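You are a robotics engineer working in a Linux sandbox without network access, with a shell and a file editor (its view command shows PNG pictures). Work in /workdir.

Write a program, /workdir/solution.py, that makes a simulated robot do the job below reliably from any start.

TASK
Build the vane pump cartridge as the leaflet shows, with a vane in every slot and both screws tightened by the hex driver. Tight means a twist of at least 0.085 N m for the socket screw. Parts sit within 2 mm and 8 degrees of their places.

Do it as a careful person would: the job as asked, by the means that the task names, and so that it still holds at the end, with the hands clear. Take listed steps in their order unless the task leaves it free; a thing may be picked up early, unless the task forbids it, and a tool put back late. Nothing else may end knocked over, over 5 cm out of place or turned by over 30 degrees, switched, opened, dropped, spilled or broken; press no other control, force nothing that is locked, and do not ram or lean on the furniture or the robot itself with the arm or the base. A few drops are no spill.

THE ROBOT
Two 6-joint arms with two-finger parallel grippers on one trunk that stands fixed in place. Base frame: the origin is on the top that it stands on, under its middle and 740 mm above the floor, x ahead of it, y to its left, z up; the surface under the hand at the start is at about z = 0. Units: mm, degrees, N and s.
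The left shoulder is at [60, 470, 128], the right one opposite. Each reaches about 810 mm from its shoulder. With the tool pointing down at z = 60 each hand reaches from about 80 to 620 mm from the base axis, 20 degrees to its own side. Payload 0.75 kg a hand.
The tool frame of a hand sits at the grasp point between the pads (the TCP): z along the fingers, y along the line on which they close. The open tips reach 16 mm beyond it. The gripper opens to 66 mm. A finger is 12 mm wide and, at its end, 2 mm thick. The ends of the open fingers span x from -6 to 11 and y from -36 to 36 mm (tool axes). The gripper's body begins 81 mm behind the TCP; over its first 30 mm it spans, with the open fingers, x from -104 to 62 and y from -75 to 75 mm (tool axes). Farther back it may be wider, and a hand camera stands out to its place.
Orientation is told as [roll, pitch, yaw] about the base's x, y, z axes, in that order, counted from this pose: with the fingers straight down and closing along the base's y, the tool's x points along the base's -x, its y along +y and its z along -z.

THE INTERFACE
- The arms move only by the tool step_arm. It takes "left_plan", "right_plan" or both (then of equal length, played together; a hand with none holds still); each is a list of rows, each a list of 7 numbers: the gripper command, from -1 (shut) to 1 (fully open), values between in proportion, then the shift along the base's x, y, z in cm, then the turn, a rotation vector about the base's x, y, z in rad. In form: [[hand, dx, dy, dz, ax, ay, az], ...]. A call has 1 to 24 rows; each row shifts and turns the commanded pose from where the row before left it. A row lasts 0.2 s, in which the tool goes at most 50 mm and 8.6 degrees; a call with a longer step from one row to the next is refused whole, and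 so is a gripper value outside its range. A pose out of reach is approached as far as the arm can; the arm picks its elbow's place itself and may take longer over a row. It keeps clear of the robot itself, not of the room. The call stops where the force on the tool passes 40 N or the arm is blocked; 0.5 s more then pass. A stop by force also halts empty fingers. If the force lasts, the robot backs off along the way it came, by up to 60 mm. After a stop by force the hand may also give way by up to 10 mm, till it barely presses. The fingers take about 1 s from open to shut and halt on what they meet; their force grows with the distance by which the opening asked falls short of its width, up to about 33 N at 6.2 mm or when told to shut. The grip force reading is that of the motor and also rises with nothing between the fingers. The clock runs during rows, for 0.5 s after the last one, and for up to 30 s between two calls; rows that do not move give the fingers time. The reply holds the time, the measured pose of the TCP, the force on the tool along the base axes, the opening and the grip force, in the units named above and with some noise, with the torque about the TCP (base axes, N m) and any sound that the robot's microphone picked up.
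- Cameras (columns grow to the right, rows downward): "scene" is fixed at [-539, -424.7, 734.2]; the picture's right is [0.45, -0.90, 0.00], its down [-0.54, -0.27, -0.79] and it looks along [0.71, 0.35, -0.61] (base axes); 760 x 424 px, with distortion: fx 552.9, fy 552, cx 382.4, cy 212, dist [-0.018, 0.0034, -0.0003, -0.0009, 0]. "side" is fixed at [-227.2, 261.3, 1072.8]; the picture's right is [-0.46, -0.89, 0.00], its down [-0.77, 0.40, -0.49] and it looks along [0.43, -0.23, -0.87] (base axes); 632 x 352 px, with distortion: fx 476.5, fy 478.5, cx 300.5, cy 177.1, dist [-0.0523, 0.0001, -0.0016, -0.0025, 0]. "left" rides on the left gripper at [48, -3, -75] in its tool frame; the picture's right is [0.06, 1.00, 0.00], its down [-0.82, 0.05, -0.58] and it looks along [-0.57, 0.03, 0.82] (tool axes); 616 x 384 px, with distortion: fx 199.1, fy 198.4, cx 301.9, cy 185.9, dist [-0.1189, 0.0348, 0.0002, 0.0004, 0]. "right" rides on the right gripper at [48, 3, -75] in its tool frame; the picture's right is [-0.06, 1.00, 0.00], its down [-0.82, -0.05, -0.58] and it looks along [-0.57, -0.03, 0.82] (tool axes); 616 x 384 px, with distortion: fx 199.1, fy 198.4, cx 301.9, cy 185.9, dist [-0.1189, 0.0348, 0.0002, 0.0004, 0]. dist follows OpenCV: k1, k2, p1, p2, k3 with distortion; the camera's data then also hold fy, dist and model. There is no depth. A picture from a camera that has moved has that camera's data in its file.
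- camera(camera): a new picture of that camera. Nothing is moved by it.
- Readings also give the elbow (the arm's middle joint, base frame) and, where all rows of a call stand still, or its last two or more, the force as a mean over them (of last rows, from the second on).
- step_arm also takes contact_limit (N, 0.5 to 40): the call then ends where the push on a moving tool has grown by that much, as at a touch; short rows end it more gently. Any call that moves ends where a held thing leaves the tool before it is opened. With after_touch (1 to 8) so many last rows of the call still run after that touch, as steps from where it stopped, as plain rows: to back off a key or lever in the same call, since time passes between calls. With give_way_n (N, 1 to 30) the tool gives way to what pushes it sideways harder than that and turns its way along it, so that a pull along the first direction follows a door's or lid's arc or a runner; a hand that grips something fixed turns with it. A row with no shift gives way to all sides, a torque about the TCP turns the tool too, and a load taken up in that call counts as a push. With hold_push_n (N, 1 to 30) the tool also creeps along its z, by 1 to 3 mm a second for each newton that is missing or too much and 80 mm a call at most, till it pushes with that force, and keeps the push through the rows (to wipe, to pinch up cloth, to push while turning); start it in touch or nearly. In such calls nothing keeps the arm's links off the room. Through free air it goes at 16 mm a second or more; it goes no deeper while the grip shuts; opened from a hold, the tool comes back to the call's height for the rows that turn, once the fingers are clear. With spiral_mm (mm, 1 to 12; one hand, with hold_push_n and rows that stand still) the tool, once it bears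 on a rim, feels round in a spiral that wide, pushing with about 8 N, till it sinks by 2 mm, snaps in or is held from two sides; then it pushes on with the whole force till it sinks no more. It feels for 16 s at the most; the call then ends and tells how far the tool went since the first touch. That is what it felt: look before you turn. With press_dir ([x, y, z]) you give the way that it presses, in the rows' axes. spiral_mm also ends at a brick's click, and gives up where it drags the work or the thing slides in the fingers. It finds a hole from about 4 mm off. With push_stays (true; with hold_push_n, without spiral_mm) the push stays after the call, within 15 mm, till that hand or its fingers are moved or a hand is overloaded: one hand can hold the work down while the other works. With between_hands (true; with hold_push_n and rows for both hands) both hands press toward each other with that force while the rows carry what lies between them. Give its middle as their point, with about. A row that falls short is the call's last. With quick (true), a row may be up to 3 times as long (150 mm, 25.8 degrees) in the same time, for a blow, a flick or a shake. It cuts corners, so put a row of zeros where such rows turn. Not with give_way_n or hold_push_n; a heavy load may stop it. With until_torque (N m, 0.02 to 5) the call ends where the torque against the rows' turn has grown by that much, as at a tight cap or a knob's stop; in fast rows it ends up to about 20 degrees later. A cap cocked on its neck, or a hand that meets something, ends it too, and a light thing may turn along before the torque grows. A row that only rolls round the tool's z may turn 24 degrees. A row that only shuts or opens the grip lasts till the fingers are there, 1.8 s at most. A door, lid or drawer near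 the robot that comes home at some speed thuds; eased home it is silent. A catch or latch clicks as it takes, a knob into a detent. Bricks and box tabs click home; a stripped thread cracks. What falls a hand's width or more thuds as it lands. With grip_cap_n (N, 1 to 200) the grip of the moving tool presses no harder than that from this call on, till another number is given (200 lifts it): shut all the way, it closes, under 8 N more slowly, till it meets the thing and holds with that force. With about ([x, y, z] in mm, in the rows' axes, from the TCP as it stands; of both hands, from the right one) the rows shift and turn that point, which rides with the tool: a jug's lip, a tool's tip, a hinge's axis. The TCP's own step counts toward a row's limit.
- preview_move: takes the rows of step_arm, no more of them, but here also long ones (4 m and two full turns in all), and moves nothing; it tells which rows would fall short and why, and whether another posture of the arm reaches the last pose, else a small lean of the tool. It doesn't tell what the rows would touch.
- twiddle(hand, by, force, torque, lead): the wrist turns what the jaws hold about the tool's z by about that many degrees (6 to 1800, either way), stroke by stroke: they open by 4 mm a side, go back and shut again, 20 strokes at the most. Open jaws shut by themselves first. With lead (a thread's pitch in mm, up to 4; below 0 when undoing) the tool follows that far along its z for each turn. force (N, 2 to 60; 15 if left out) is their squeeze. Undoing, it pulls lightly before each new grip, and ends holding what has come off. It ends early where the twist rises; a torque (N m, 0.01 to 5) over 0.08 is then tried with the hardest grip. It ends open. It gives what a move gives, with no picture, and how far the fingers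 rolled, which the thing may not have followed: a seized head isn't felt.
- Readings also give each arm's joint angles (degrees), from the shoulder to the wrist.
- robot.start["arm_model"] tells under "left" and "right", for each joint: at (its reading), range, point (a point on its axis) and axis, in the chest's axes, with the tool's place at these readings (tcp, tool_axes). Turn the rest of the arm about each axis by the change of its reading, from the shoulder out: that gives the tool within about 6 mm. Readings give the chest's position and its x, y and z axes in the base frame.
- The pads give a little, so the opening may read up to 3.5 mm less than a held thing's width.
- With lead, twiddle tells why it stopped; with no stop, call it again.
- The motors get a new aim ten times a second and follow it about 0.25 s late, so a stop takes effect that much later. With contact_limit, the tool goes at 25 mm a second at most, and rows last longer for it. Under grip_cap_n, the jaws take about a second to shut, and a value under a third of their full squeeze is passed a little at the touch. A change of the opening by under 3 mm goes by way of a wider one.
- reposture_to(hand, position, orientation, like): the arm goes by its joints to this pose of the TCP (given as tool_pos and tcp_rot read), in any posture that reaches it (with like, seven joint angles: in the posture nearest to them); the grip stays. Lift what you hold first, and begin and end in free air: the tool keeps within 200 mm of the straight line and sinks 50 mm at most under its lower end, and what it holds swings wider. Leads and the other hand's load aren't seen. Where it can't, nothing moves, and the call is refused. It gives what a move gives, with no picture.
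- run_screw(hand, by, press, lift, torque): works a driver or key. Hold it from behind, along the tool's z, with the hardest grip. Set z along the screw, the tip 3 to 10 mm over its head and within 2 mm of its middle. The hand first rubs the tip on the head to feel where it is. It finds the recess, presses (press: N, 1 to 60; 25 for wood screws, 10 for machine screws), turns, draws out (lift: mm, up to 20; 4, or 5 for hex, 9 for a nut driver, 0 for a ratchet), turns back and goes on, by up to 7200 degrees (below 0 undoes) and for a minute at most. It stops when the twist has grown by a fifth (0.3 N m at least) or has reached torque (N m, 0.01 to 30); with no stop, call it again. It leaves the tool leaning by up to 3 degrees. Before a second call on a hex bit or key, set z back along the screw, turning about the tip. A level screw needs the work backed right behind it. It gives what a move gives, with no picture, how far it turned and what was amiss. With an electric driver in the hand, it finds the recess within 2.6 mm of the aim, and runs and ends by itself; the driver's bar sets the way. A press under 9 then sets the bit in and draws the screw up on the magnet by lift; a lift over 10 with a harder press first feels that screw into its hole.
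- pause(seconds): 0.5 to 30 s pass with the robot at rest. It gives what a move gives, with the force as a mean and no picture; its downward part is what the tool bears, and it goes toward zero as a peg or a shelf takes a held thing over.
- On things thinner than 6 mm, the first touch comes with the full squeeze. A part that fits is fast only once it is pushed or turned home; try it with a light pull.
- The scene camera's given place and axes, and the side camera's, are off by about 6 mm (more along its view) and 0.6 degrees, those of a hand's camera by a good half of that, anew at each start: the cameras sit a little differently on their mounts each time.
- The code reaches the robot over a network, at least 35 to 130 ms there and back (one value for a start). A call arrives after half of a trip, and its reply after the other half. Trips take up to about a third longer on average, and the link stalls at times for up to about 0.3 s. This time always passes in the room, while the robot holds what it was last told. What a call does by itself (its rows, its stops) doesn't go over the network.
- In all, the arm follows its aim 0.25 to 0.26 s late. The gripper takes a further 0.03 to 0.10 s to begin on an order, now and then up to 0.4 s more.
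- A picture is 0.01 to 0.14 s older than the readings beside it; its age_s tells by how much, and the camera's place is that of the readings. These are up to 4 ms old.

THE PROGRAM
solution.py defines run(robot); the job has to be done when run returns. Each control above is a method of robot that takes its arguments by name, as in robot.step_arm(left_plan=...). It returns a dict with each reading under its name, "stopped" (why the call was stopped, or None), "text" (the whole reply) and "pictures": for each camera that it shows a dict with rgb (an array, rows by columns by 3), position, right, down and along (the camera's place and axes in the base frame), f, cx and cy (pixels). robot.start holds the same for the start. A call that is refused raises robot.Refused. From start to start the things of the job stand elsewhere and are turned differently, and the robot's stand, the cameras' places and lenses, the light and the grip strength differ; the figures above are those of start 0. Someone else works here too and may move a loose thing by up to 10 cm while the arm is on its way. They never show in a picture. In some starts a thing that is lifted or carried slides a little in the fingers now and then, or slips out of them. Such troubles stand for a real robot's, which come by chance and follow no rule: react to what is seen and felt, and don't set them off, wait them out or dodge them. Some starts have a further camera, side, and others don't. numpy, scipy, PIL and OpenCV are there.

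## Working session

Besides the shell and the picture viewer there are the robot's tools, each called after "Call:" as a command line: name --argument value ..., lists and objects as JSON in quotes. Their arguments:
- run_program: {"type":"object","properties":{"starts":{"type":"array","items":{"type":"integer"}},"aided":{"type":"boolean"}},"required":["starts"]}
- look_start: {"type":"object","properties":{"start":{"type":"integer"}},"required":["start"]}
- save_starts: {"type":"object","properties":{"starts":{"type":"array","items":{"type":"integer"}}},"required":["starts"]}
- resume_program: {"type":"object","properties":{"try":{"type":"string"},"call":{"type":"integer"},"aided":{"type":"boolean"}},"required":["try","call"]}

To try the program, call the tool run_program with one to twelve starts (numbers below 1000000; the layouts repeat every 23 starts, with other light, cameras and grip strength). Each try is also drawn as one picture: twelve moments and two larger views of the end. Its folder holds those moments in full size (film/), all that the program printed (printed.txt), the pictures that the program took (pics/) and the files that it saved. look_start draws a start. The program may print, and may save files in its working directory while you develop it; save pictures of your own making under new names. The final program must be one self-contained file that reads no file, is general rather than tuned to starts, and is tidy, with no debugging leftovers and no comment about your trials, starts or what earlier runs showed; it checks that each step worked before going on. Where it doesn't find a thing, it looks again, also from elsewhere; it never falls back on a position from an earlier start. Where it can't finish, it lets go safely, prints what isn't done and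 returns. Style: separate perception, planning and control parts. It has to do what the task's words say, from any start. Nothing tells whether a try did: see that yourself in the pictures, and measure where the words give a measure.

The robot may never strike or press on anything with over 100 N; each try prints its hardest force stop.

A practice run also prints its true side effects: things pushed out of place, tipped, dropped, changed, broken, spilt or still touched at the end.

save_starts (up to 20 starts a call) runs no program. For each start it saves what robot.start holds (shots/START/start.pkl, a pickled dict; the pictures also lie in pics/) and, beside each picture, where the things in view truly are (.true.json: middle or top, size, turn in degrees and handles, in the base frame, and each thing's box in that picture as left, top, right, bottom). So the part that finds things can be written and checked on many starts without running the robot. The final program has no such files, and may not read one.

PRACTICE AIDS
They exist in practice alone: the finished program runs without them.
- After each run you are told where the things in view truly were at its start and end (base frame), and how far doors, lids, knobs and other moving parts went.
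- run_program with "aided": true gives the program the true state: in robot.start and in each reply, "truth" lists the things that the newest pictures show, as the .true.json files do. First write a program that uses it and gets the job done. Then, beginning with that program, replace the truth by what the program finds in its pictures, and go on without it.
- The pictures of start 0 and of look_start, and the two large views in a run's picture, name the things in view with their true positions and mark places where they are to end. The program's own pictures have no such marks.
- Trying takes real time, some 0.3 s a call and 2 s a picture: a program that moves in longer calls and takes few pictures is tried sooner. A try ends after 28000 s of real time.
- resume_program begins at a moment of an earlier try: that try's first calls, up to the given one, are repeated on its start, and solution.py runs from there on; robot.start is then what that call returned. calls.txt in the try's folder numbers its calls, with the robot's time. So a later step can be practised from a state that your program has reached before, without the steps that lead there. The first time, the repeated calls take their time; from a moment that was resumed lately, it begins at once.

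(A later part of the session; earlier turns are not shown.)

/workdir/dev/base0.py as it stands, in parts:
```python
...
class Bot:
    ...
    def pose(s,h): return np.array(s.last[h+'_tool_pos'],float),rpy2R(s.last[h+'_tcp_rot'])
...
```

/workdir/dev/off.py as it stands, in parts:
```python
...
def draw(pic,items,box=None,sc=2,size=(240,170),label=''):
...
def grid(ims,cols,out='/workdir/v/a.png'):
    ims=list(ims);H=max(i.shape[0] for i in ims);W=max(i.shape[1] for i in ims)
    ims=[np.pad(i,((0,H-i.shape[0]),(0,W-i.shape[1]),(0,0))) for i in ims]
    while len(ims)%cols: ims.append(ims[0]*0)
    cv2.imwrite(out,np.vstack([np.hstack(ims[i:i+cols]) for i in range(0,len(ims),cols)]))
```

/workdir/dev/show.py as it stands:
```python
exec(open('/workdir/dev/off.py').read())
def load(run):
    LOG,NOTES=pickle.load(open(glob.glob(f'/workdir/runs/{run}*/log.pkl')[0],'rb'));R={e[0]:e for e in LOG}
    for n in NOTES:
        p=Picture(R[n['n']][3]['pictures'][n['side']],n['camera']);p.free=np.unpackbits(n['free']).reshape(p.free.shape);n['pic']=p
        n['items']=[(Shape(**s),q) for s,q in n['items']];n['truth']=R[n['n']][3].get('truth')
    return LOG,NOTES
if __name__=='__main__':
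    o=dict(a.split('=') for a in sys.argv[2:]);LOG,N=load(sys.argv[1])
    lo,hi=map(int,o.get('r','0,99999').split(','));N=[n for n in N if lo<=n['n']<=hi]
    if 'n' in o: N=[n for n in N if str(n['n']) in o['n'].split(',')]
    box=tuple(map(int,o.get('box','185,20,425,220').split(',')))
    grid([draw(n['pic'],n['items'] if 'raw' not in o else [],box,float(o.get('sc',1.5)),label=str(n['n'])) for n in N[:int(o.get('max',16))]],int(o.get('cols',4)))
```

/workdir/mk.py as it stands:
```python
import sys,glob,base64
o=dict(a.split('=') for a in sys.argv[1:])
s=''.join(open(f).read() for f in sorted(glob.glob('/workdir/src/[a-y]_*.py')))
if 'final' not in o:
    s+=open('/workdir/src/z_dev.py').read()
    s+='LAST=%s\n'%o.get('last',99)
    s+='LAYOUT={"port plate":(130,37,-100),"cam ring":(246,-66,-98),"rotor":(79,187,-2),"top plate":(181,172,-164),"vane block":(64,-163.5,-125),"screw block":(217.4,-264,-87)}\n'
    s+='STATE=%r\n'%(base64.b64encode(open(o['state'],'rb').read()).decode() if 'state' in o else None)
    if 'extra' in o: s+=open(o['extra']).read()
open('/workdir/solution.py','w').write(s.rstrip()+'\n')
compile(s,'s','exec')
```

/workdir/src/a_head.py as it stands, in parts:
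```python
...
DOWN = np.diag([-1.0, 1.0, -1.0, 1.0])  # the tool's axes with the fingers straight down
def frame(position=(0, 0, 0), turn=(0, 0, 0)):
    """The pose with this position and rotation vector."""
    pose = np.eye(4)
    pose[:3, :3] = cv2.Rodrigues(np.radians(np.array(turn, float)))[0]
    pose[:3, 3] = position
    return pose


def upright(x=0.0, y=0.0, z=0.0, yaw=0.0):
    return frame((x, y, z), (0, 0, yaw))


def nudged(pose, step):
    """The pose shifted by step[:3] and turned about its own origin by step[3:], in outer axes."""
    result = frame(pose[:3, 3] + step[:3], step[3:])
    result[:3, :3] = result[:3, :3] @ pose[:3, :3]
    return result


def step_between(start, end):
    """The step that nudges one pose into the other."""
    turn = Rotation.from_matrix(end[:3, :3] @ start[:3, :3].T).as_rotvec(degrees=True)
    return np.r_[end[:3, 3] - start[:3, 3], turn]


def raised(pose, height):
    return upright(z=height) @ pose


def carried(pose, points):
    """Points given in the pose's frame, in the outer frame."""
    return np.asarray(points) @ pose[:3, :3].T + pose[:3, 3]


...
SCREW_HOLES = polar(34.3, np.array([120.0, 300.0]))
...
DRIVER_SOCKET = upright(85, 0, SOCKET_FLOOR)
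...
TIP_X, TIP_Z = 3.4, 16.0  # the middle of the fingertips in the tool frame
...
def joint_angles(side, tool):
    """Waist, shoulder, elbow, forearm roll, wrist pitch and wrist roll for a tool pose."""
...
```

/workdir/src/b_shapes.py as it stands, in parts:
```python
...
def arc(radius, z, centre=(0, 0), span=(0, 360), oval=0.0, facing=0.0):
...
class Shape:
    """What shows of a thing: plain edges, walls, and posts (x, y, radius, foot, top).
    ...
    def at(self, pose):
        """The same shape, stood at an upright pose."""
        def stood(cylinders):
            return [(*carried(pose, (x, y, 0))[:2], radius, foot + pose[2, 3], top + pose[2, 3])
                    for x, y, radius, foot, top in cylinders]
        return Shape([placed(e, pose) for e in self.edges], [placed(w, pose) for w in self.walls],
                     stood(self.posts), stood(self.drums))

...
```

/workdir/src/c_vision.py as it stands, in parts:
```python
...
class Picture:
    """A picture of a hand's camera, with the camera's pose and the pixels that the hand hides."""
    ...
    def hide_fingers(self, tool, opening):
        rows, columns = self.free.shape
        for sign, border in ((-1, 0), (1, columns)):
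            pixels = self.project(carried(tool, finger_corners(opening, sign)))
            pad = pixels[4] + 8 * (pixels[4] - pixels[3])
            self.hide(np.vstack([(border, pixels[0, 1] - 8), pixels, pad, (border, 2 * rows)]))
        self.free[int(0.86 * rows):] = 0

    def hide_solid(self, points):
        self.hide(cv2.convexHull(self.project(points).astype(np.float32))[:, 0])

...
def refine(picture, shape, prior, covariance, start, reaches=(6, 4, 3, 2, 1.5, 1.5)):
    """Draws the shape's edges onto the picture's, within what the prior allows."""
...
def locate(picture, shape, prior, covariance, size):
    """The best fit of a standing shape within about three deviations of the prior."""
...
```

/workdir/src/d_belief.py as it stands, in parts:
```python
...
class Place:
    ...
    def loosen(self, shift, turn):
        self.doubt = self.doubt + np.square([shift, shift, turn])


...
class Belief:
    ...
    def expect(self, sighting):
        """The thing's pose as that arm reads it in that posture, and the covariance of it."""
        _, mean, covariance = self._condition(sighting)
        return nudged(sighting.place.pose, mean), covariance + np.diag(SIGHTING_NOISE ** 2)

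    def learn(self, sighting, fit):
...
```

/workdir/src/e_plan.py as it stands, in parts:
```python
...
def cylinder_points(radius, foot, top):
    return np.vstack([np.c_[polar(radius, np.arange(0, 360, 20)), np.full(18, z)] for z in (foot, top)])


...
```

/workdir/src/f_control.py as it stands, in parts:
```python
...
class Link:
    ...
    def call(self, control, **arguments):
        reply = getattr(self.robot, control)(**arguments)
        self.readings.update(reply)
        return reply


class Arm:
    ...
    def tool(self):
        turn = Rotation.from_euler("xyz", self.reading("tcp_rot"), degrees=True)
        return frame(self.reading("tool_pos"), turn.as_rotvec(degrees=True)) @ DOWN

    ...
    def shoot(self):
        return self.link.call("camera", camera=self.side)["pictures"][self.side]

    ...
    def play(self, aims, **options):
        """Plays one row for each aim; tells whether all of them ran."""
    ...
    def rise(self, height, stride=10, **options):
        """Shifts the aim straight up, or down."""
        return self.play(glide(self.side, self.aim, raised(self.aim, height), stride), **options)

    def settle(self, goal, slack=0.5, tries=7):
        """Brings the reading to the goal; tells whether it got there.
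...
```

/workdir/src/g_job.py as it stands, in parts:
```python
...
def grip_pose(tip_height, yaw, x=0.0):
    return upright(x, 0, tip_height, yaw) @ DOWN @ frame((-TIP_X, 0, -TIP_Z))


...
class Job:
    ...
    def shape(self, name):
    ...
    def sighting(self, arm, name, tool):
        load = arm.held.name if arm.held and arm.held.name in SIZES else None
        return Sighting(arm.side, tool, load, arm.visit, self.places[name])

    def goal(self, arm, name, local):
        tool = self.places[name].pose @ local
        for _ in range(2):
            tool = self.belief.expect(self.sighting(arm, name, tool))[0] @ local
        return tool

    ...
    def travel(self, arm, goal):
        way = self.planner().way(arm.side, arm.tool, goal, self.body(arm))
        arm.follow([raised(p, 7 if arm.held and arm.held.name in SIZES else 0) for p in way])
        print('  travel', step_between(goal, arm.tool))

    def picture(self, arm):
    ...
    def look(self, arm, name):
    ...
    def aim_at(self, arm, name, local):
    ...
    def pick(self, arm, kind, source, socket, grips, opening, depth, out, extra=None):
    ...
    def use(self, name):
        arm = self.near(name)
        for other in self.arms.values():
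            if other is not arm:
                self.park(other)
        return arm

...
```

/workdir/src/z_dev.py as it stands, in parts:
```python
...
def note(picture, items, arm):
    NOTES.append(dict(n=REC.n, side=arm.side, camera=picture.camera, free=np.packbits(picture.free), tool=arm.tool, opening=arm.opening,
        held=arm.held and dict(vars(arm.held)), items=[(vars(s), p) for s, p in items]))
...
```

View /workdir/v/b.png

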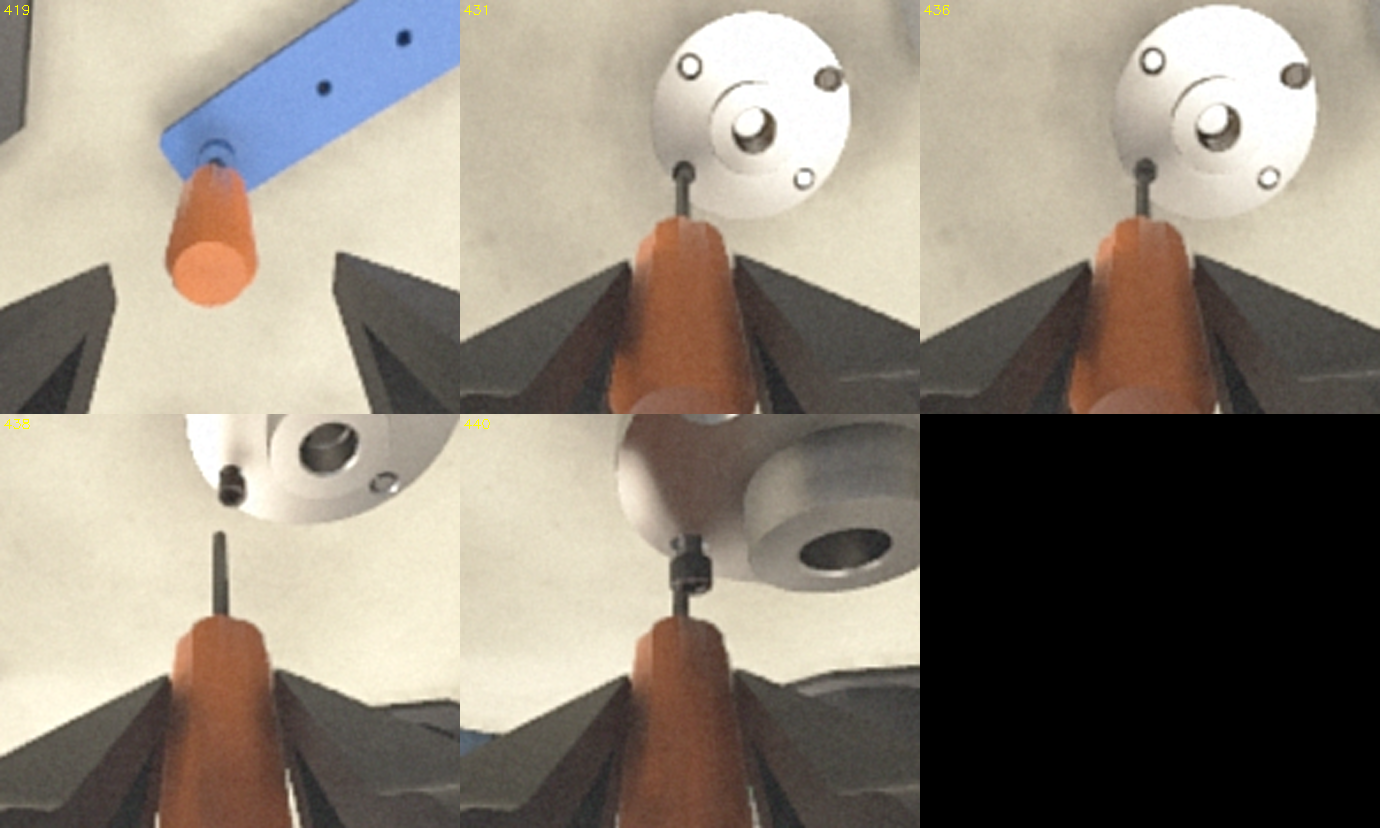

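View /workdir/runs/014_start0/film.png

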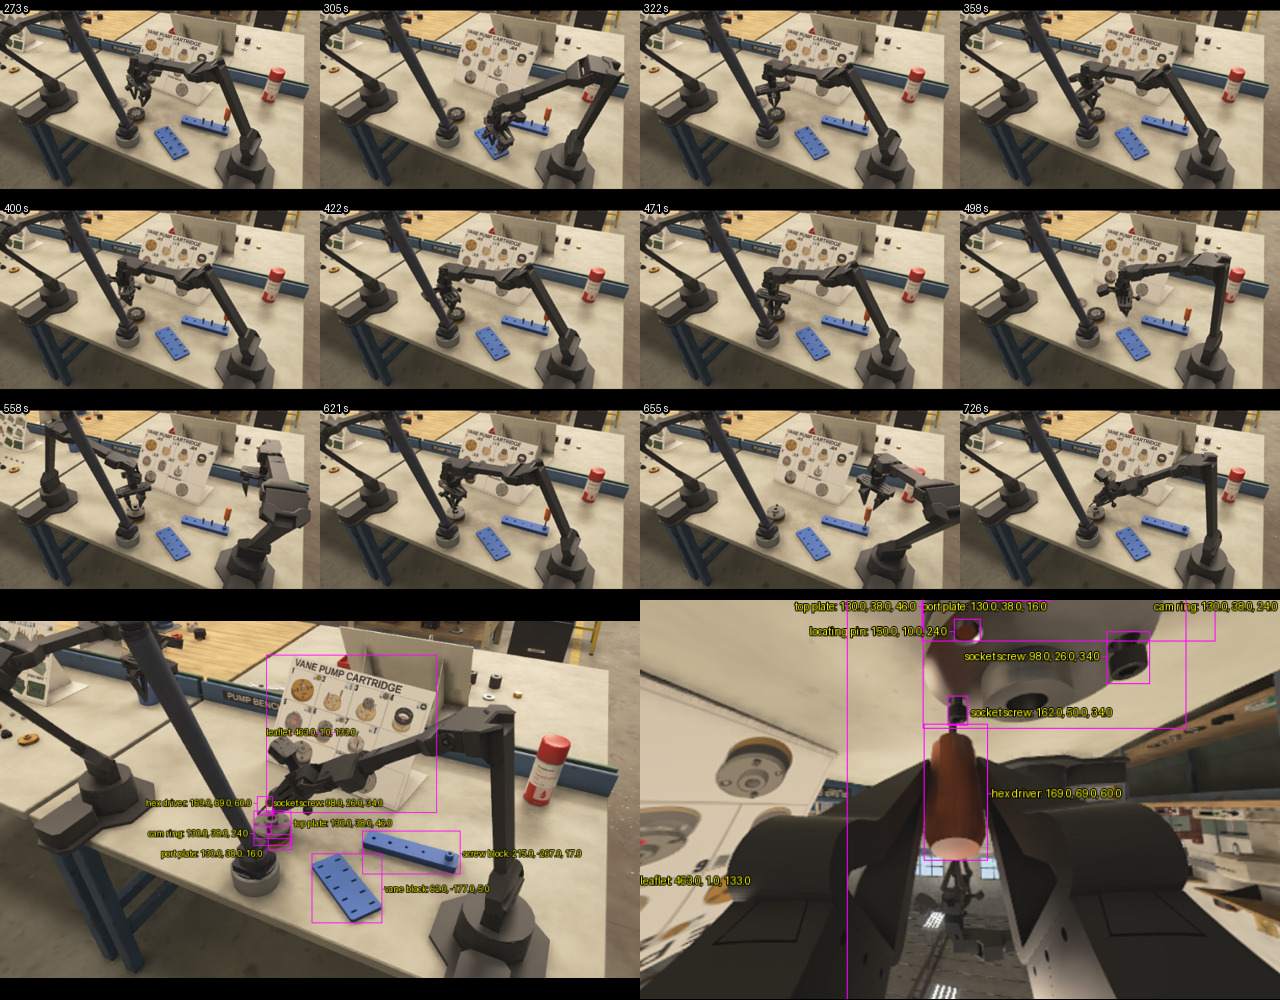

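```bash
cd /workdir && cat > dev/x2.py <<'E'
def EXTRA(job):
    arm=job.use("screw block")
    job.pick(arm,"hex driver","screw block",DRIVER_SOCKET,[grip_pose(92,a)@frame((TIP_X,0,0)) for a in range(0,360,60)],44,42,30)
    job.stock["hex driver"].pop()
    arm.rise(20)
    for i,roll,press in((1,-90,10),(0,-90,6),(1,0,6)):
        seats=[upright(*SCREW_HOLES[i],55,a) for a in range(0,360,20)]
        L=[s@inv(arm.held.pose) for s in seats]
        k=np.argmin([abs(joint_angles(arm.side,job.places["port plate"].pose@l)[5]+roll) for l in L])
        job.travel(arm,job.goal(arm,"port plate",raised(L[k],25)))
        job.aim_at(arm,"port plate",raised(L[k],20))
        arm.settle(job.goal(arm,"port plate",raised(L[k],4)))
        job.look(arm,"port plate")
        print(step_between(job.goal(arm,"port plate",L[k]),arm.tool),job.link.readings['t'])
        r=job.link.call("run_screw",hand=arm.side,by=720,press=press,lift=5,torque=.15)
        print({k:v for k,v in r.items() if not k.startswith(('left_','chest','truth','text'))})
        print(step_between(job.goal(arm,"port plate",L[k]),arm.tool))
        job.look(arm,"port plate")
        arm.aim=arm.sent=arm.tool
        arm.rise(30)
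E
python3 mk.py state=runs/013_start0/state18.bin extra=dev/x2.py
```

```text
(no output)
```

Call:
resume_program --try "013_start0" --call 416 --aided true

```text
start 0: the program ran to its end; ended at 786 s after 45 calls; force stops 0; side effects: wv driver is still touched; picture: runs/015_start0/film.png
truly, at the start (base frame, mm): port plate middle [130.0, 37.0, 16.0], turned -100.0 degrees; cam ring middle [246.0, -66.0, 10.0], turned -98.0 degrees; slotted rotor middle [79.0, 187.0, 10.0], turned -2.0 degrees; top plate middle [181.0, 172.0, 12.0], turned -164.0 degrees; vane middle [86.0, -96.0, 14.0], turned -35.0 degrees; vane middle [67.0, -124.0, 14.0], turned -35.0 degrees; vane middle [47.0, -151.0, 14.0], turned -35.0 degrees; vane middle [27.0, -179.0, 14.0], turned -35.0 degrees; vane middle [8.0, -207.0, 14.0], turned -35.0 degrees; vane middle [120.0, -120.0, 14.0], turned -35.0 degrees; vane middle [101.0, -148.0, 14.0], turned -35.0 degrees; vane middle [81.0, -176.0, 14.0], turned -35.0 degrees; vane middle [62.0, -203.0, 14.0], turned -35.0 degrees; vane middle [42.0, -231.0, 14.0], turned -35.0 degrees; locating pin middle [213.0, -179.0, 24.0], turned -87.0 degrees; locating pin middle [215.0, -217.0, 24.0], turned -87.0 degrees
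truly, at the end (base frame, mm): port plate middle [130.0, 38.0, 16.0], turned -99.0 degrees; cam ring middle [130.0, 38.0, 24.0], turned 80.0 degrees; top plate middle [130.0, 38.0, 46.0], turned -99.0 degrees; locating pin middle [150.0, 10.0, 24.0], turned -138.0 degrees; locating pin middle [110.0, 66.0, 24.0], turned 65.0 degrees; socket screw middle [162.0, 50.0, 34.0], turned -121.0 degrees; socket screw middle [98.0, 26.0, 34.0], turned -65.0 degrees; hex driver middle [102.0, 26.0, 152.0], turned 10.0 degrees; vane block middle [62.0, -177.0, 5.0], turned -125.0 degrees; screw block middle [215.0, -267.0, 17.0], turned -87.0 degrees; leaflet middle [463.0, 1.0, 133.0], turned -98.0 degrees
, -1.8], 'right_ft_torque': [-0.06, -0.11, 0.02], 'right_grip_width': 22.7, 'right_grip_force': 32.9, 'right_joint angles': [75.9, 47.0, 0.0, 41.5, 28.0, 120.5, -60.9], 'right_elbow': [123.1, -217.9, 289.1], 'turned': 0.0, 'pictures': {}}
[ -5.69 -26.52 -19.36  32.98  41.45 138.05]
  look port plate 195 280 [-2.1  -0.14 -0.02  0.24  0.05 -0.3 ] [2.03 2.49 2.3  0.56 0.43 0.5 ]
   !! 439 step_arm [None, 'row 4 (row 4: joint 5 at its end (1 is at the shoulder); short by 7.0 mm and 0.0 degrees)']
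   !! 440 step_arm [None, 'row 1 (row 1: joint 5 at its end (1 is at the shoulder); short by 31.0 mm and 1.0 degrees)']
  travel [-69.78 -50.98 -16.26  43.14  38.79 156.4 ]
  look port plate 227 268 [-0.63  1.72  0.29  0.35 -0.01  0.  ] [2.16 2.4  1.5  0.42 0.36 0.8 ]
  look port plate 212 261 [0.02 0.28 0.31 0.23 0.06 0.09] [0.44 0.52 0.51 0.26 0.26 0.28]
[ 0.36 -0.09  2.76 -0.05 -0.02 -0.13] 725.3
   !! 449 run_screw ['the bit has slid off the head']
{'stopped': 'the bit has slid off the head', 't': 751.8, 'right_tool_pos': [164.4, 20.3, 158.7], 'right_tcp_rot': [41.4, 13.0, 90.2], 'right_contact_force': [-9.9, -19.6, -4.2], 'right_ft_torque': [0.17, -0.19, -0.21], 'right_grip_width': 22.4, 'right_grip_force': 33.1, 'right_joint angles': [65.8, 55.4, 0.0, 24.0, 39.7, 123.8, -3.7], 'right_elbow': [175.0, -214.0, 249.1], 'turned': 0.0, 'pictures': {}}
[  1.46 -27.79  -4.34  32.45  37.67 100.21]
  look port plate 149 220 [ 0.52 -0.68 -2.14 -0.34  0.14 -0.12] [1.47 2.03 1.85 0.48 0.36 0.42]
   !! 451 step_arm [None, 'row 2 (row 2: joint 5 at its end (1 is at the shoulder); short by 8.0 mm and 0.0 degrees)']
  travel [-3.09 -0.71  5.21  0.12  0.06  1.61]
  look port plate 202 295 [ 0.77  2.34 -0.12  0.16 -0.18 -0.03] [2.05 2.19 1.05 0.37 0.33 0.79]
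  look port plate 196 292 [-0.12  0.11 -0.26  0.08 -0.11 -0.05] [0.32 0.35 0.53 0.25 0.25 0.35]
[ 0.62 -0.29  3.92 -0.06 -0.09  0.05] 762.2
   !! 459 run_screw ['the bit has slid off the head']
{'stopped': 'the bit has slid off the head', 't': 784.2, 'right_tool_pos': [101.2, -0.1, 151.6], 'right_tcp_rot': [8.9, -33.9, 73.7], 'right_contact_force': [-1.9, -1.7, -7.0], 'right_ft_torque': [0.28, -0.01, -0.03], 'right_grip_width': 22.4, 'right_grip_force': 32.8, 'right_joint angles': [83.6, 3.6, 0.0, 107.6, 5.8, 34.2, 3.3], 'right_elbow': [68.8, -392.0, 423.9], 'turned': 0.0, 'pictures': {}}
[  2.62 -26.49 -10.68  35.48  -0.64  -2.35]
  look port plate 329 406 [-0.75 -0.22 -0.82 -0.09  0.39  0.25] [1.54 2.42 2.31 0.45 0.41 0.44]
```

```bash
cd /workdir && cat > dev/x2.py <<'E'
def EXTRA(job):
    arm=job.use("screw block")
    job.pick(arm,"hex driver","screw block",DRIVER_SOCKET,[grip_pose(92,a)@frame((TIP_X,0,0)) for a in range(0,360,60)],44,42,30)
    job.stock["hex driver"].pop()
    arm.rise(20)
    i=0
    seats=[upright(*SCREW_HOLES[i],55,a) for a in range(0,360,20)]
    L=[s@inv(arm.held.pose) for s in seats]
    k=np.argmin([abs(joint_angles(arm.side,job.places["port plate"].pose@l)[5]+90) for l in L])
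    job.travel(arm,job.goal(arm,"port plate",raised(L[k],15)))
    job.aim_at(arm,"port plate",raised(L[k],10))
    top=0
    def show(tag):
        r=job.link.readings
        print('  ',tag,step_between(G@arm.held.pose,arm.tool@arm.held.pose)[:3],'roll',r['right_joint angles'][6],'lag %.1f'%(joint_angles(arm.side,arm.sent)[5]-r['right_joint angles'][6]),r['right_contact_force'],r['right_ft_torque'],r.get('sound',''))
    for stroke in range(5):
        G=job.goal(arm,"port plate",L[k])
        arm.settle(raised(G,top+3),.45);show('above');start=arm.aim
        arm.rise(-8,3);show('down')
        for n in range(6):
            arm.play([arm.aim@frame((0,0,.15*m if n<2 else .03*m),(0,0,10*m)) for m in range(1,5)]);show(n)
        job.look(arm,"port plate")
        arm.play([arm.aim@frame(turn=(0,0,-3))])
        arm.rise(14,5);show('up')
        arm.play([arm.aim@frame(turn=(0,0,-23.7*m)) for m in range(1,11)])
        job.look(arm,"port plate")
        top-=.6
E
python3 mk.py state=runs/013_start0/state18.bin extra=dev/x2.py
```

```text
(no output)
```

Call:
resume_program --try "013_start0" --call 416 --aided true

```text
start 0: the program ran to its end; ended at 843 s after 108 calls; force stops 0; side effects: wv driver is still touched; picture: runs/016_start0/film.png
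truly, at the start (base frame, mm): port plate middle [130.0, 37.0, 16.0], turned -100.0 degrees; cam ring middle [246.0, -66.0, 10.0], turned -98.0 degrees; slotted rotor middle [79.0, 187.0, 10.0], turned -2.0 degrees; top plate middle [181.0, 172.0, 12.0], turned -164.0 degrees; vane middle [86.0, -96.0, 14.0], turned -35.0 degrees; vane middle [67.0, -124.0, 14.0], turned -35.0 degrees; vane middle [47.0, -151.0, 14.0], turned -35.0 degrees; vane middle [27.0, -179.0, 14.0], turned -35.0 degrees; vane middle [8.0, -207.0, 14.0], turned -35.0 degrees; vane middle [120.0, -120.0, 14.0], turned -35.0 degrees; vane middle [101.0, -148.0, 14.0], turned -35.0 degrees; vane middle [81.0, -176.0, 14.0], turned -35.0 degrees; vane middle [62.0, -203.0, 14.0], turned -35.0 degrees; vane middle [42.0, -231.0, 14.0], turned -35.0 degrees; locating pin middle [213.0, -179.0, 24.0], turned -87.0 degrees; locating pin middle [215.0, -217.0, 24.0], turned -87.0 degrees
truly, at the end (base frame, mm): port plate middle [130.0, 39.0, 16.0], turned -99.0 degrees; cam ring middle [130.0, 38.0, 24.0], turned 81.0 degrees; top plate middle [130.0, 39.0, 46.0], turned -99.0 degrees; locating pin middle [150.0, 11.0, 24.0], turned -138.0 degrees; locating pin middle [110.0, 66.0, 24.0], turned 65.0 degrees; socket screw middle [162.0, 51.0, 34.0], turned 178.0 degrees; socket screw middle [98.0, 26.0, 34.0], turned -64.0 degrees; hex driver middle [159.0, 52.0, 120.0], turned -66.0 degrees; vane block middle [62.0, -177.0, 5.0], turned -125.0 degrees; leaflet middle [463.0, 1.0, 133.0], turned -98.0 degrees; screw block middle [215.0, -267.0, 17.0], turned -87.0 degrees
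 1.7] [0.14, -0.01, 0.0] 
   2 [1.47 1.07 1.65] roll 21.7 lag 0.3 [-2.4, -9.3, -3.8] [0.24, 0.0, -0.04] 
   3 [1.75 1.62 1.55] roll 55.8 lag 0.2 [-0.8, -11.5, -4.2] [0.27, 0.04, 0.04] 
   4 [1.27 0.91 2.94] roll 90.0 lag -0.0 [-0.2, -6.9, -1.9] [-0.06, 0.17, 0.07] 
   5 [1.43 0.35 4.34] roll 123.8 lag 0.2 [-1.3, -7.6, -0.5] [-0.19, 0.11, 0.05] 
  look port plate 217 262 [-0.19 -0.68  0.25  0.35 -0.03  0.25] [0.21 0.23 0.35 0.24 0.24 0.18]
   up [ 1.28 -0.91  7.33] roll 156.7 lag 0.3 [-4.3, -21.9, -7.1] [0.19, 0.0, 0.06] 
  look port plate 202 259 [ 0.03 -0.12  0.21  0.07  0.07  0.05] [0.24 0.25 0.37 0.24 0.24 0.18]
   above [-0.12 -0.8   1.24] roll -80.5 lag 0.4 [5.8, 27.7, 5.3] [-0.26, -0.04, -0.05] 
   down [ 0.58 -0.2  -5.96] roll -80.5 lag 0.4 [5.7, 27.3, 4.7] [-0.26, -0.05, 0.0] 
   0 [ 0.81 -0.23 -7.86] roll -46.8 lag 0.7 [5.0, 17.9, 2.4] [-0.21, 0.06, 0.01] 
   1 [ 2.07 -0.66 -8.07] roll -12.6 lag 0.5 [6.1, 26.7, 4.5] [-0.25, 0.1, 0.06] 
   2 [ 3.35 -1.21 -8.58] roll 21.6 lag 0.3 [6.4, 25.3, 3.3] [-0.44, 0.02, 0.02] 
   3 [ 0.29 -0.95 -7.28] roll 55.6 lag 0.3 [0.2, -0.3, -5.4] [0.21, 0.03, 0.01] 
   4 [-0.07 -0.36 -6.88] roll 89.5 lag 0.4 [0.1, 2.9, -3.5] [-0.02, 0.11, 0.03] 
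   5 [-0.33 -0.4  -2.68] roll 123.4 lag 0.5 [-1.0, -2.2, -3.3] [0.09, -0.06, 0.0] 
  look port plate 209 260 [-0.25  0.39 -0.2  -0.19  0.    0.15] [0.19 0.21 0.33 0.23 0.23 0.17]
   up [ 0.25 -1.98  8.03] roll 156.5 lag 0.4 [-4.3, -21.4, -7.6] [0.22, 0.03, 0.02] 
  look port plate 208 260 [ 0.18  0.12  0.05 -0.06  0.19  0.09] [0.19 0.19 0.33 0.23 0.23 0.16]
   above [0.98 0.04 0.93] roll -80.4 lag 0.4 [5.8, 27.6, 5.7] [-0.28, -0.07, -0.05] 
   down [ 0.8   0.11 -7.27] roll -80.5 lag 0.5 [5.3, 26.7, 4.0] [-0.26, -0.03, -0.04] 
   0 [ 0.9   0.88 -9.17] roll -46.6 lag 0.6 [5.5, 25.8, 3.1] [-0.18, 0.12, 0.04] 
   1 [ 1.44  0.52 -9.07] roll -12.6 lag 0.6 [6.4, 26.6, 4.6] [-0.24, 0.1, 0.03] 
   2 [ 2.28 -0.66 -9.08] roll 21.5 lag 0.5 [3.2, 14.1, -0.7] [-0.1, -0.02, 0.03] 
   3 [ 1.11 -0.64 -8.78] roll 55.7 lag 0.3 [1.3, 9.3, -1.6] [0.02, 0.03, 0.0] 
   4 [ 0.69  0.31 -8.28] roll 89.8 lag 0.2 [3.1, 13.8, 0.7] [-0.23, 0.18, -0.01] 
   5 [ 0.63 -1.01 -3.68] roll 124.0 lag -0.0 [0.2, -1.0, -1.8] [-0.15, 0.2, 0.02] 
  look port plate 212 260 [-0.33  0.01  0.56  0.01 -0.17  0.11] [0.17 0.18 0.31 0.23 0.23 0.16]
   up [ 0.87 -1.16  7.22] roll 156.7 lag 0.3 [-3.6, -22.5, -6.6] [0.23, 0.05, 0.02] 
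  look port plate 205 260 [-0.01  0.03 -0.1  -0.01 -0.07  0.05] [0.17 0.17 0.3  0.23 0.23 0.15]
```

```bash
cd /workdir; sed -n '9,36p' runs/016_start0/printed.txt | cut -c1-120; python3 dev/show.py 016 raw=1 cols=4 box=245,60,365,160 sc=2.9 r=430,999
```

```text
  look port plate 171 266 [-2.04  2.01 -0.31  0.02  0.8   0.15] [2.23 2.45 1.3  0.42 0.36 0.84]
   above [-0.14  2.65  7.67] roll -79.9 lag 0.2 [2.5, 10.6, 22.3] [-0.63, 0.13, -0.01] 
   down [0.6  4.23 3.78] roll -79.9 lag 0.2 [1.7, 8.6, 24.4] [-0.64, 0.08, -0.02] 
   0 [-0.13  6.89  3.62] roll -46.4 lag 0.7 [2.0, 10.0, 23.0] [-0.43, 0.05, 0.02] 
   1 [1.49 7.95 3.25] roll -12.3 lag 0.6 [1.5, 10.7, 23.4] [-0.33, 0.15, 0.04] 
   2 [5.16 7.25 2.85] roll 21.8 lag 0.5 [3.1, 11.3, 23.5] [-0.35, 0.03, 0.07] 
   3 [8.35 5.2  2.24] roll 55.8 lag 0.5 [1.1, -0.9, 19.6] [-0.27, 0.03, 0.06] 
   4 [10.23  3.41  1.72] roll 89.6 lag 0.7 [1.9, 0.9, 21.3] [-0.41, -0.03, 0.08] 
   5 [4.54 3.14 1.5 ] roll 123.9 lag 0.4 [-1.8, -16.5, 12.7] [0.03, -0.14, 0.01] 
  look port plate 222 265 [ 0.8  -0.48 -0.74 -0.02  0.17  0.59] [1.58 1.85 1.24 0.38 0.32 0.47]
   up [2.8  0.46 0.96] roll 157.1 lag 0.2 [-2.7, -15.6, 3.3] [0.25, -0.19, 0.0] 
  look port plate 213 264 [ 0.04  0.47 -0.23 -0.08  0.13  0.02] [0.68 0.78 0.62 0.28 0.26 0.26]
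   above [-0.55  1.06  4.04] roll -80.2 lag 0.1 [1.9, 12.6, 18.5] [-0.49, 0.02, 0.07] 
   down [-3.33  3.64  3.56] roll -80.1 lag 0.0 [1.1, 11.5, 23.8] [-0.5, -0.04, 0.0] 
   0 [-3.89  7.35  3.  ] roll -46.6 lag 0.5 [1.7, 13.4, 23.4] [-0.29, 0.04, 0.01] 
   1 [-0.19  7.83  2.84] roll -12.8 lag 0.7 [2.4, 13.4, 22.6] [-0.14, -0.04, 0.04] 
   2 [3.96 6.35 2.72] roll 21.6 lag 0.3 [2.2, 7.4, 21.1] [-0.21, 0.13, 0.02] 
   3 [8.33 4.24 2.29] roll 55.6 lag 0.3 [1.1, -2.5, 17.0] [0.15, -0.02, 0.02] 
   4 [10.54  1.57  1.46] roll 89.5 lag 0.4 [0.8, -6.4, 17.8] [-0.15, 0.12, 0.09] 
   5 [ 7.63 -0.55  1.13] roll 123.6 lag 0.3 [-2.5, -19.3, 12.2] [-0.16, -0.07, 0.01] 
  look port plate 224 272 [-0.18  0.68  0.05 -0.03 -0.1   0.22] [0.25 0.26 0.41 0.25 0.25 0.21]
   up [ 3.05 -0.42  1.42] roll 156.7 lag 0.3 [-1.9, -7.9, 6.2] [0.09, -0.03, 0.02] 
  look port plate 223 262 [-0.07  0.1  -0.21 -0.04  0.1   0.1 ] [0.24 0.25 0.39 0.24 0.24 0.19]
   above [-0.88 -0.5   1.85] roll -80.2 lag 0.2 [5.4, 27.0, 5.4] [-0.26, 0.06, 0.02] 
   down [-0.72  0.77  1.74] roll -80.2 lag 0.2 [4.7, 20.3, 10.6] [-0.42, 0.05, 0.03] 
   0 [-0.04  2.02  1.65] roll -46.5 lag 0.5 [4.3, 21.2, 9.4] [-0.42, -0.1, -0.02] 
   1 [0.81 1.76 1.55] roll -12.5 lag 0.5 [1.3, 3.9, 1.7] [0.14, -0.01, 0.0] 
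   2 [1.47 1.07 1.65] roll 21.7 lag 0.3 [-2.4, -9.3, -3.8] [0.24, 0.0, -0.04] 
```

View /workdir/v/a.png

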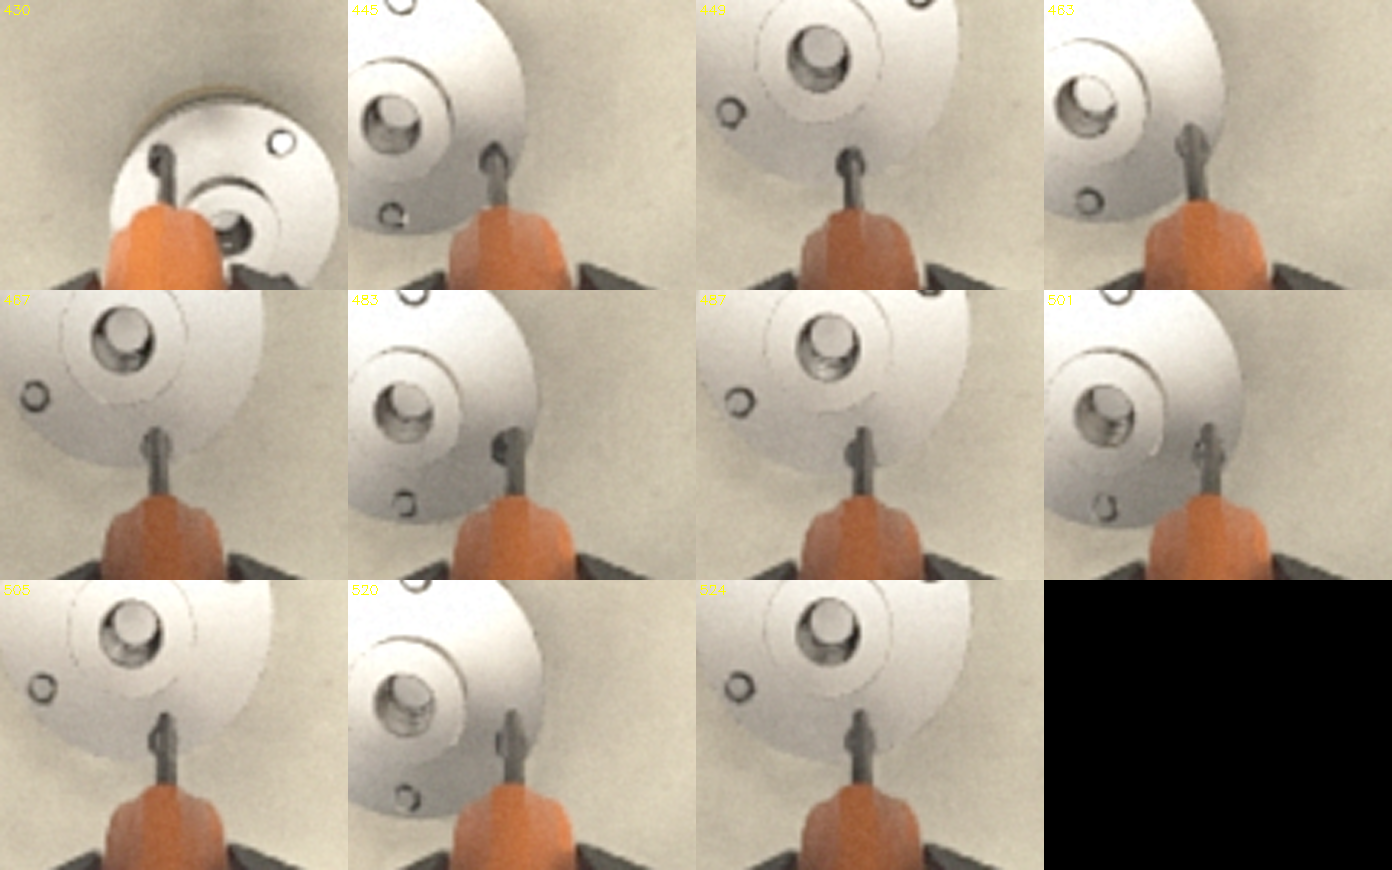

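```bash
cd /workdir && python3 - <<'E'
__name__='x';exec(open('/workdir/dev/show.py').read())
ims=[]
for r,lo,hi in(('016',426,438),('015',429,436)):
  LOG,N=load(r)
  for e in LOG:
    if lo<=e[0]<=hi or e is LOG[-2] or e is LOG[-1]: print(e[0],e[1][:4],e[3].get('right_tool_pos'),e[3].get('right_tcp_rot'),e[3].get('right_contact_force'),np.sum(e[2].get('right_plan',[[0]*7]),0)[1:4]*10)
  n=N[1];ims.append(draw(n['pic'],[(Shape([arc(2.8,0),arc(12,66),arc(9,62),arc(9,134)],posts=[(0,0,2.8,0,62)]),n['tool']@n['held']['pose'])]+n['items'],(245,70,365,270),3.5))
LOG,N=load('014')
for n in N[2:4]: ims.append(draw(n['pic'],[(Shape([arc(2.8,0),arc(12,66),arc(9,62),arc(9,134)],posts=[(0,0,2.8,0,62)]),n['tool']@n['held']['pose'])]+n['items'],(265,70,345,270),3.5))
grid(ims,4)
E
```

```text
426 step [219.2, -349.3, 181.1] [-0.6, 1.7, -28.8] [1.0, 0.8, -7.8] [-0.1  -0.07 20.01]
427 step [175.3, -12.8, 188.5] [1.9, 0.2, 128.9] [-4.1, -16.1, -6.1] [-47.52 338.48   7.77]
428 step [167.5, 50.9, 171.1] [2.2, -0.7, 157.8] [6.2, 29.2, 7.2] [-9.33 58.15 -4.49]
429 step [161.8, 46.3, 172.5] [0.4, -0.6, 158.3] [6.8, 29.0, 6.2] [-5.16 -3.5   1.15]
430 came None None None [0 0 0]
431 step [161.9, 48.2, 169.8] [0.3, -0.8, 158.5] [5.8, 24.9, 8.4] [-0.29  2.89 -6.84]
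432 step [161.7, 48.5, 169.6] [0.3, -0.8, 158.5] [3.8, 17.7, 8.2] [-0.24  0.59 -3.87]
433 step [160.9, 48.5, 170.8] [0.0, -1.1, 158.4] [4.5, 18.2, 12.7] [-0.12  0.41 -3.7 ]
434 step [160.9, 48.7, 170.7] [-0.3, -1.2, 158.4] [3.0, 14.4, 16.6] [ 0.37  0.43 -4.73]
435 step [160.8, 49.1, 170.6] [-0.2, -1.1, 158.4] [3.6, 12.7, 18.1] [ 0.37  0.31 -4.61]
436 step [160.9, 49.6, 170.3] [-0.3, -1.1, 158.4] [1.7, 11.7, 21.0] [ 0.43  0.07 -4.55]
437 step [161.1, 50.0, 170.1] [-0.3, -1.1, 158.6] [2.5, 10.6, 22.3] [ 0.37 -0.23 -4.3 ]
438 step [161.5, 50.7, 166.2] [-0.8, -1.1, 158.5] [1.7, 8.6, 24.4] [ 0.04  0.22 -8.  ]
523 step [160.5, 50.1, 162.4] [-0.5, 0.3, 7.0] [-1.0, -3.1, -4.2] [ 0.  0. -0.]
524 came None None None [0 0 0]
429 step [100.5, 24.9, 184.3] [-0.5, 1.1, -1.8] [1.9, 23.4, 5.1] [-5.28 -4.11 13.1 ]
430 came None None None [0 0 0]
431 step [98.6, 23.0, 165.9] [-0.3, 1.4, -1.5] [2.2, 22.6, 4.1] [ -0.5    0.07 -18.16]
432 step [98.7, 25.4, 172.2] [0.0, 1.5, -1.2] [1.1, 6.6, 5.3] [ 0.86  1.85 -4.9 ]
433 step [97.9, 24.6, 164.0] [-0.5, 1.6, -1.3] [0.9, 16.5, 10.4] [ 0.78 -0.22 -8.23]
434 step [99.1, 24.4, 165.7] [-0.5, 1.4, -0.8] [-0.4, 8.1, 5.0] [ 1.85 -0.15  3.16]
435 step [100.6, 24.8, 165.7] [-0.6, 1.4, -1.2] [1.4, 10.2, 3.8] [0.52 0.06 0.53]
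436 came None None None [0 0 0]
460 came None None None [0 0 0]
461 step [102.6, 1.8, 188.0] [8.6, -34.5, 73.9] [0.6, 1.7, -7.1] [-0.04  0.52 39.91]
```

View /workdir/v/a.png

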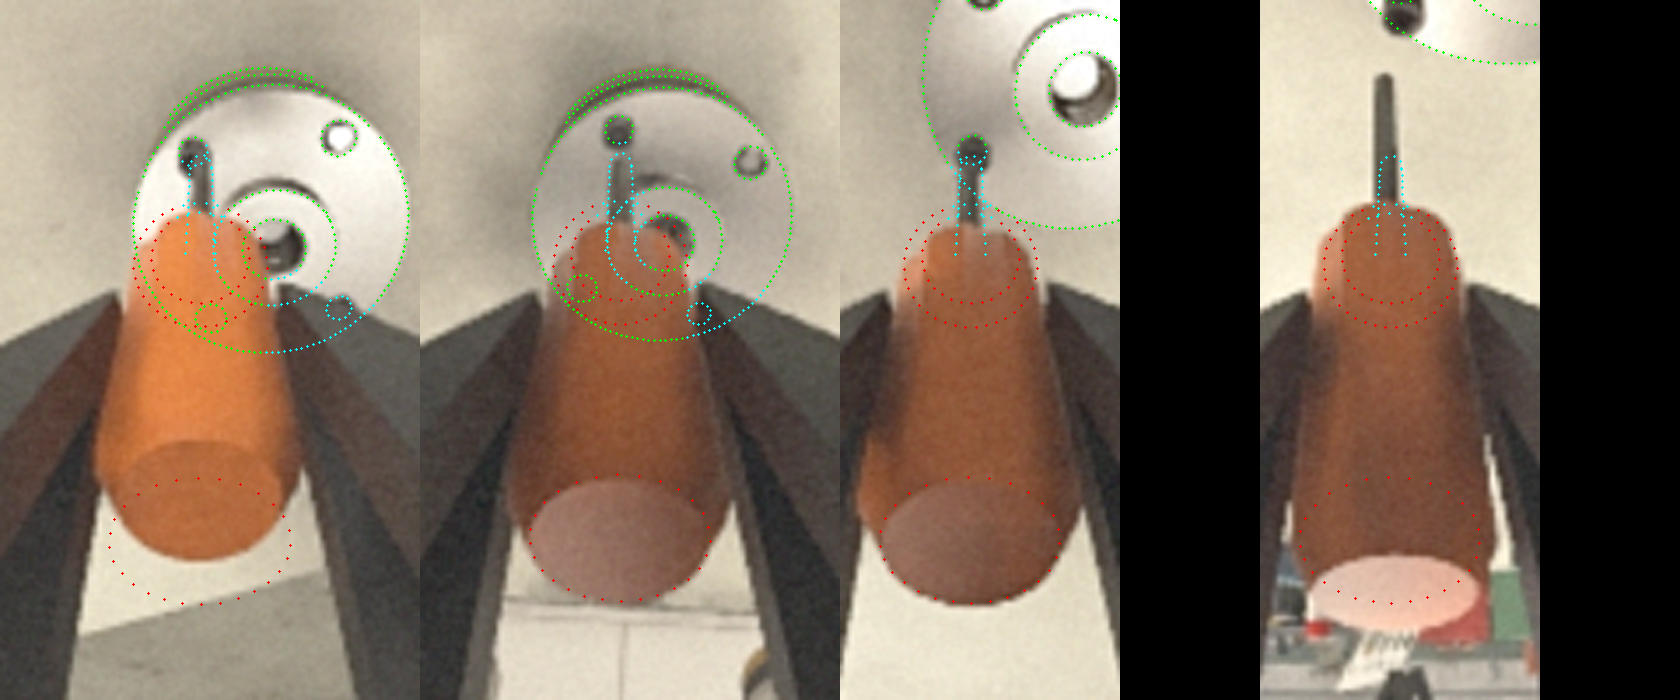

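```bash
cd /workdir && cat > dev/x2.py <<'E'
DRV=Shape([arc(2.7,0,facing=1),arc(2.7,0,span=(20,380),facing=1),arc(9,62,facing=1),arc(9,134)],posts=[(0,0,2.7,0,62),(0,0,11.6,74,126)])
def measure(job,arm):
    p=Picture(arm.shoot(),arm.tool@arm.mount);p.hide_fingers(arm.tool,arm.opening+3)
    pr=arm.tool@arm.held.pose@upright(z=108);S=DRV.at(upright(z=-108));R=arm.tool[:3,:3];B=np.kron(np.eye(2),R)
    cov=B@np.diag([1,.5,6,.5,3,.1])**2@B.T
    f=max((refine(p,S,pr,cov,raised(pr,z)) for z in range(-12,13,2)),key=lambda f:f.hits)
    new=inv(arm.tool)@f.pose@upright(z=-108);print('  held',f.hits,f.shown,new[:3,3]);arm.held.pose=new
    p.hide_solid(carried(arm.tool@new,cylinder_points(3,0,62)));p.hide_solid(carried(arm.tool@new,cylinder_points(12,66,134)))
    sg=job.sighting(arm,'port plate',arm.tool);prior,c=job.belief.expect(sg);g=locate(p,job.shape('port plate'),prior,2*c,42);job.belief.learn(sg,g)
    print('  look',g.hits,g.shown,step_between(prior,g.pose));note(p,[(S,f.pose),(job.shape('port plate'),g.pose)],arm)
def roll(arm,angle,sink=0,rate=20,**k):
    n=int(np.ceil(abs(angle)/rate));axis=arm.sent[:3,2];s=np.r_[axis*sink/n,axis*angle/n]
    r=arm.link.call('step_arm',**{arm.side+'_plan':[np.r_[-1,s[:3]/10,np.radians(s[3:])].tolist()]*n},**k)
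    arm.sent=nudged(arm.sent,s*n);arm.aim=arm.aim@frame((0,0,sink),(0,0,angle));return r
def EXTRA(job):
    arm=job.use("screw block")
    arm.sent=arm.sent@DOWN@frame(turn=(.4,-.7,0))@DOWN;arm.aim=arm.aim@DOWN@frame(turn=(.4,-.7,0))@DOWN
    job.pick(arm,"hex driver","screw block",DRIVER_SOCKET,[grip_pose(92,a)@frame((TIP_X,0,0)) for a in range(0,360,60)],44,42,30)
    job.stock["hex driver"].pop()
    arm.rise(20)
    i=1
    seats=[upright(*SCREW_HOLES[i],55,a) for a in range(0,360,20)]
    k=np.argmin([abs(joint_angles(arm.side,job.places["port plate"].pose@s@inv(arm.held.pose))[5]+80) for s in seats]);seat=seats[k]
    def goal(h): return job.goal(arm,"port plate",raised(seat,h)@inv(arm.held.pose))
    job.travel(arm,goal(30))
    top=0
    def show(tag,r={}):
        x={k:v for k,v in r.items() if not k.startswith(('left','right','chest','truth','text','t','pictures')) and v}
        r=job.link.readings
        print('  ',tag,step_between(G@arm.held.pose,arm.tool@arm.held.pose)[:3],'roll',r['right_joint angles'][6],'lag %.1f'%(joint_angles(arm.side,arm.sent)[5]-r['right_joint angles'][6]),r['right_contact_force'][2],r['right_ft_torque'][2],x)
    for stroke in range(10):
        arm.settle(goal(24),3,2);arm.visit+=1;job.places['port plate'].loosen(.5,.5);measure(job,arm)
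        G=goal(0)
        arm.settle(raised(G,top+3),.45);show('above');start=arm.aim
        arm.rise(-10,3);show('down')
        for n in range(4):
            show(n,roll(arm,60,rate=10 if n==0 else 20))
        if stroke%3==0: note(job.picture(arm),[],arm)
        print([(t['centre'],t['yaw']) for t in job.link.readings['truth'] if t['name'] in('socket screw','port plate')])
        roll(arm,-3)
        arm.rise(24,6);show('up')
        roll(arm,-237)
        top-=.4
E
python3 mk.py state=runs/013_start0/state18.bin extra=dev/x2.py
```

```text
(no output)
```

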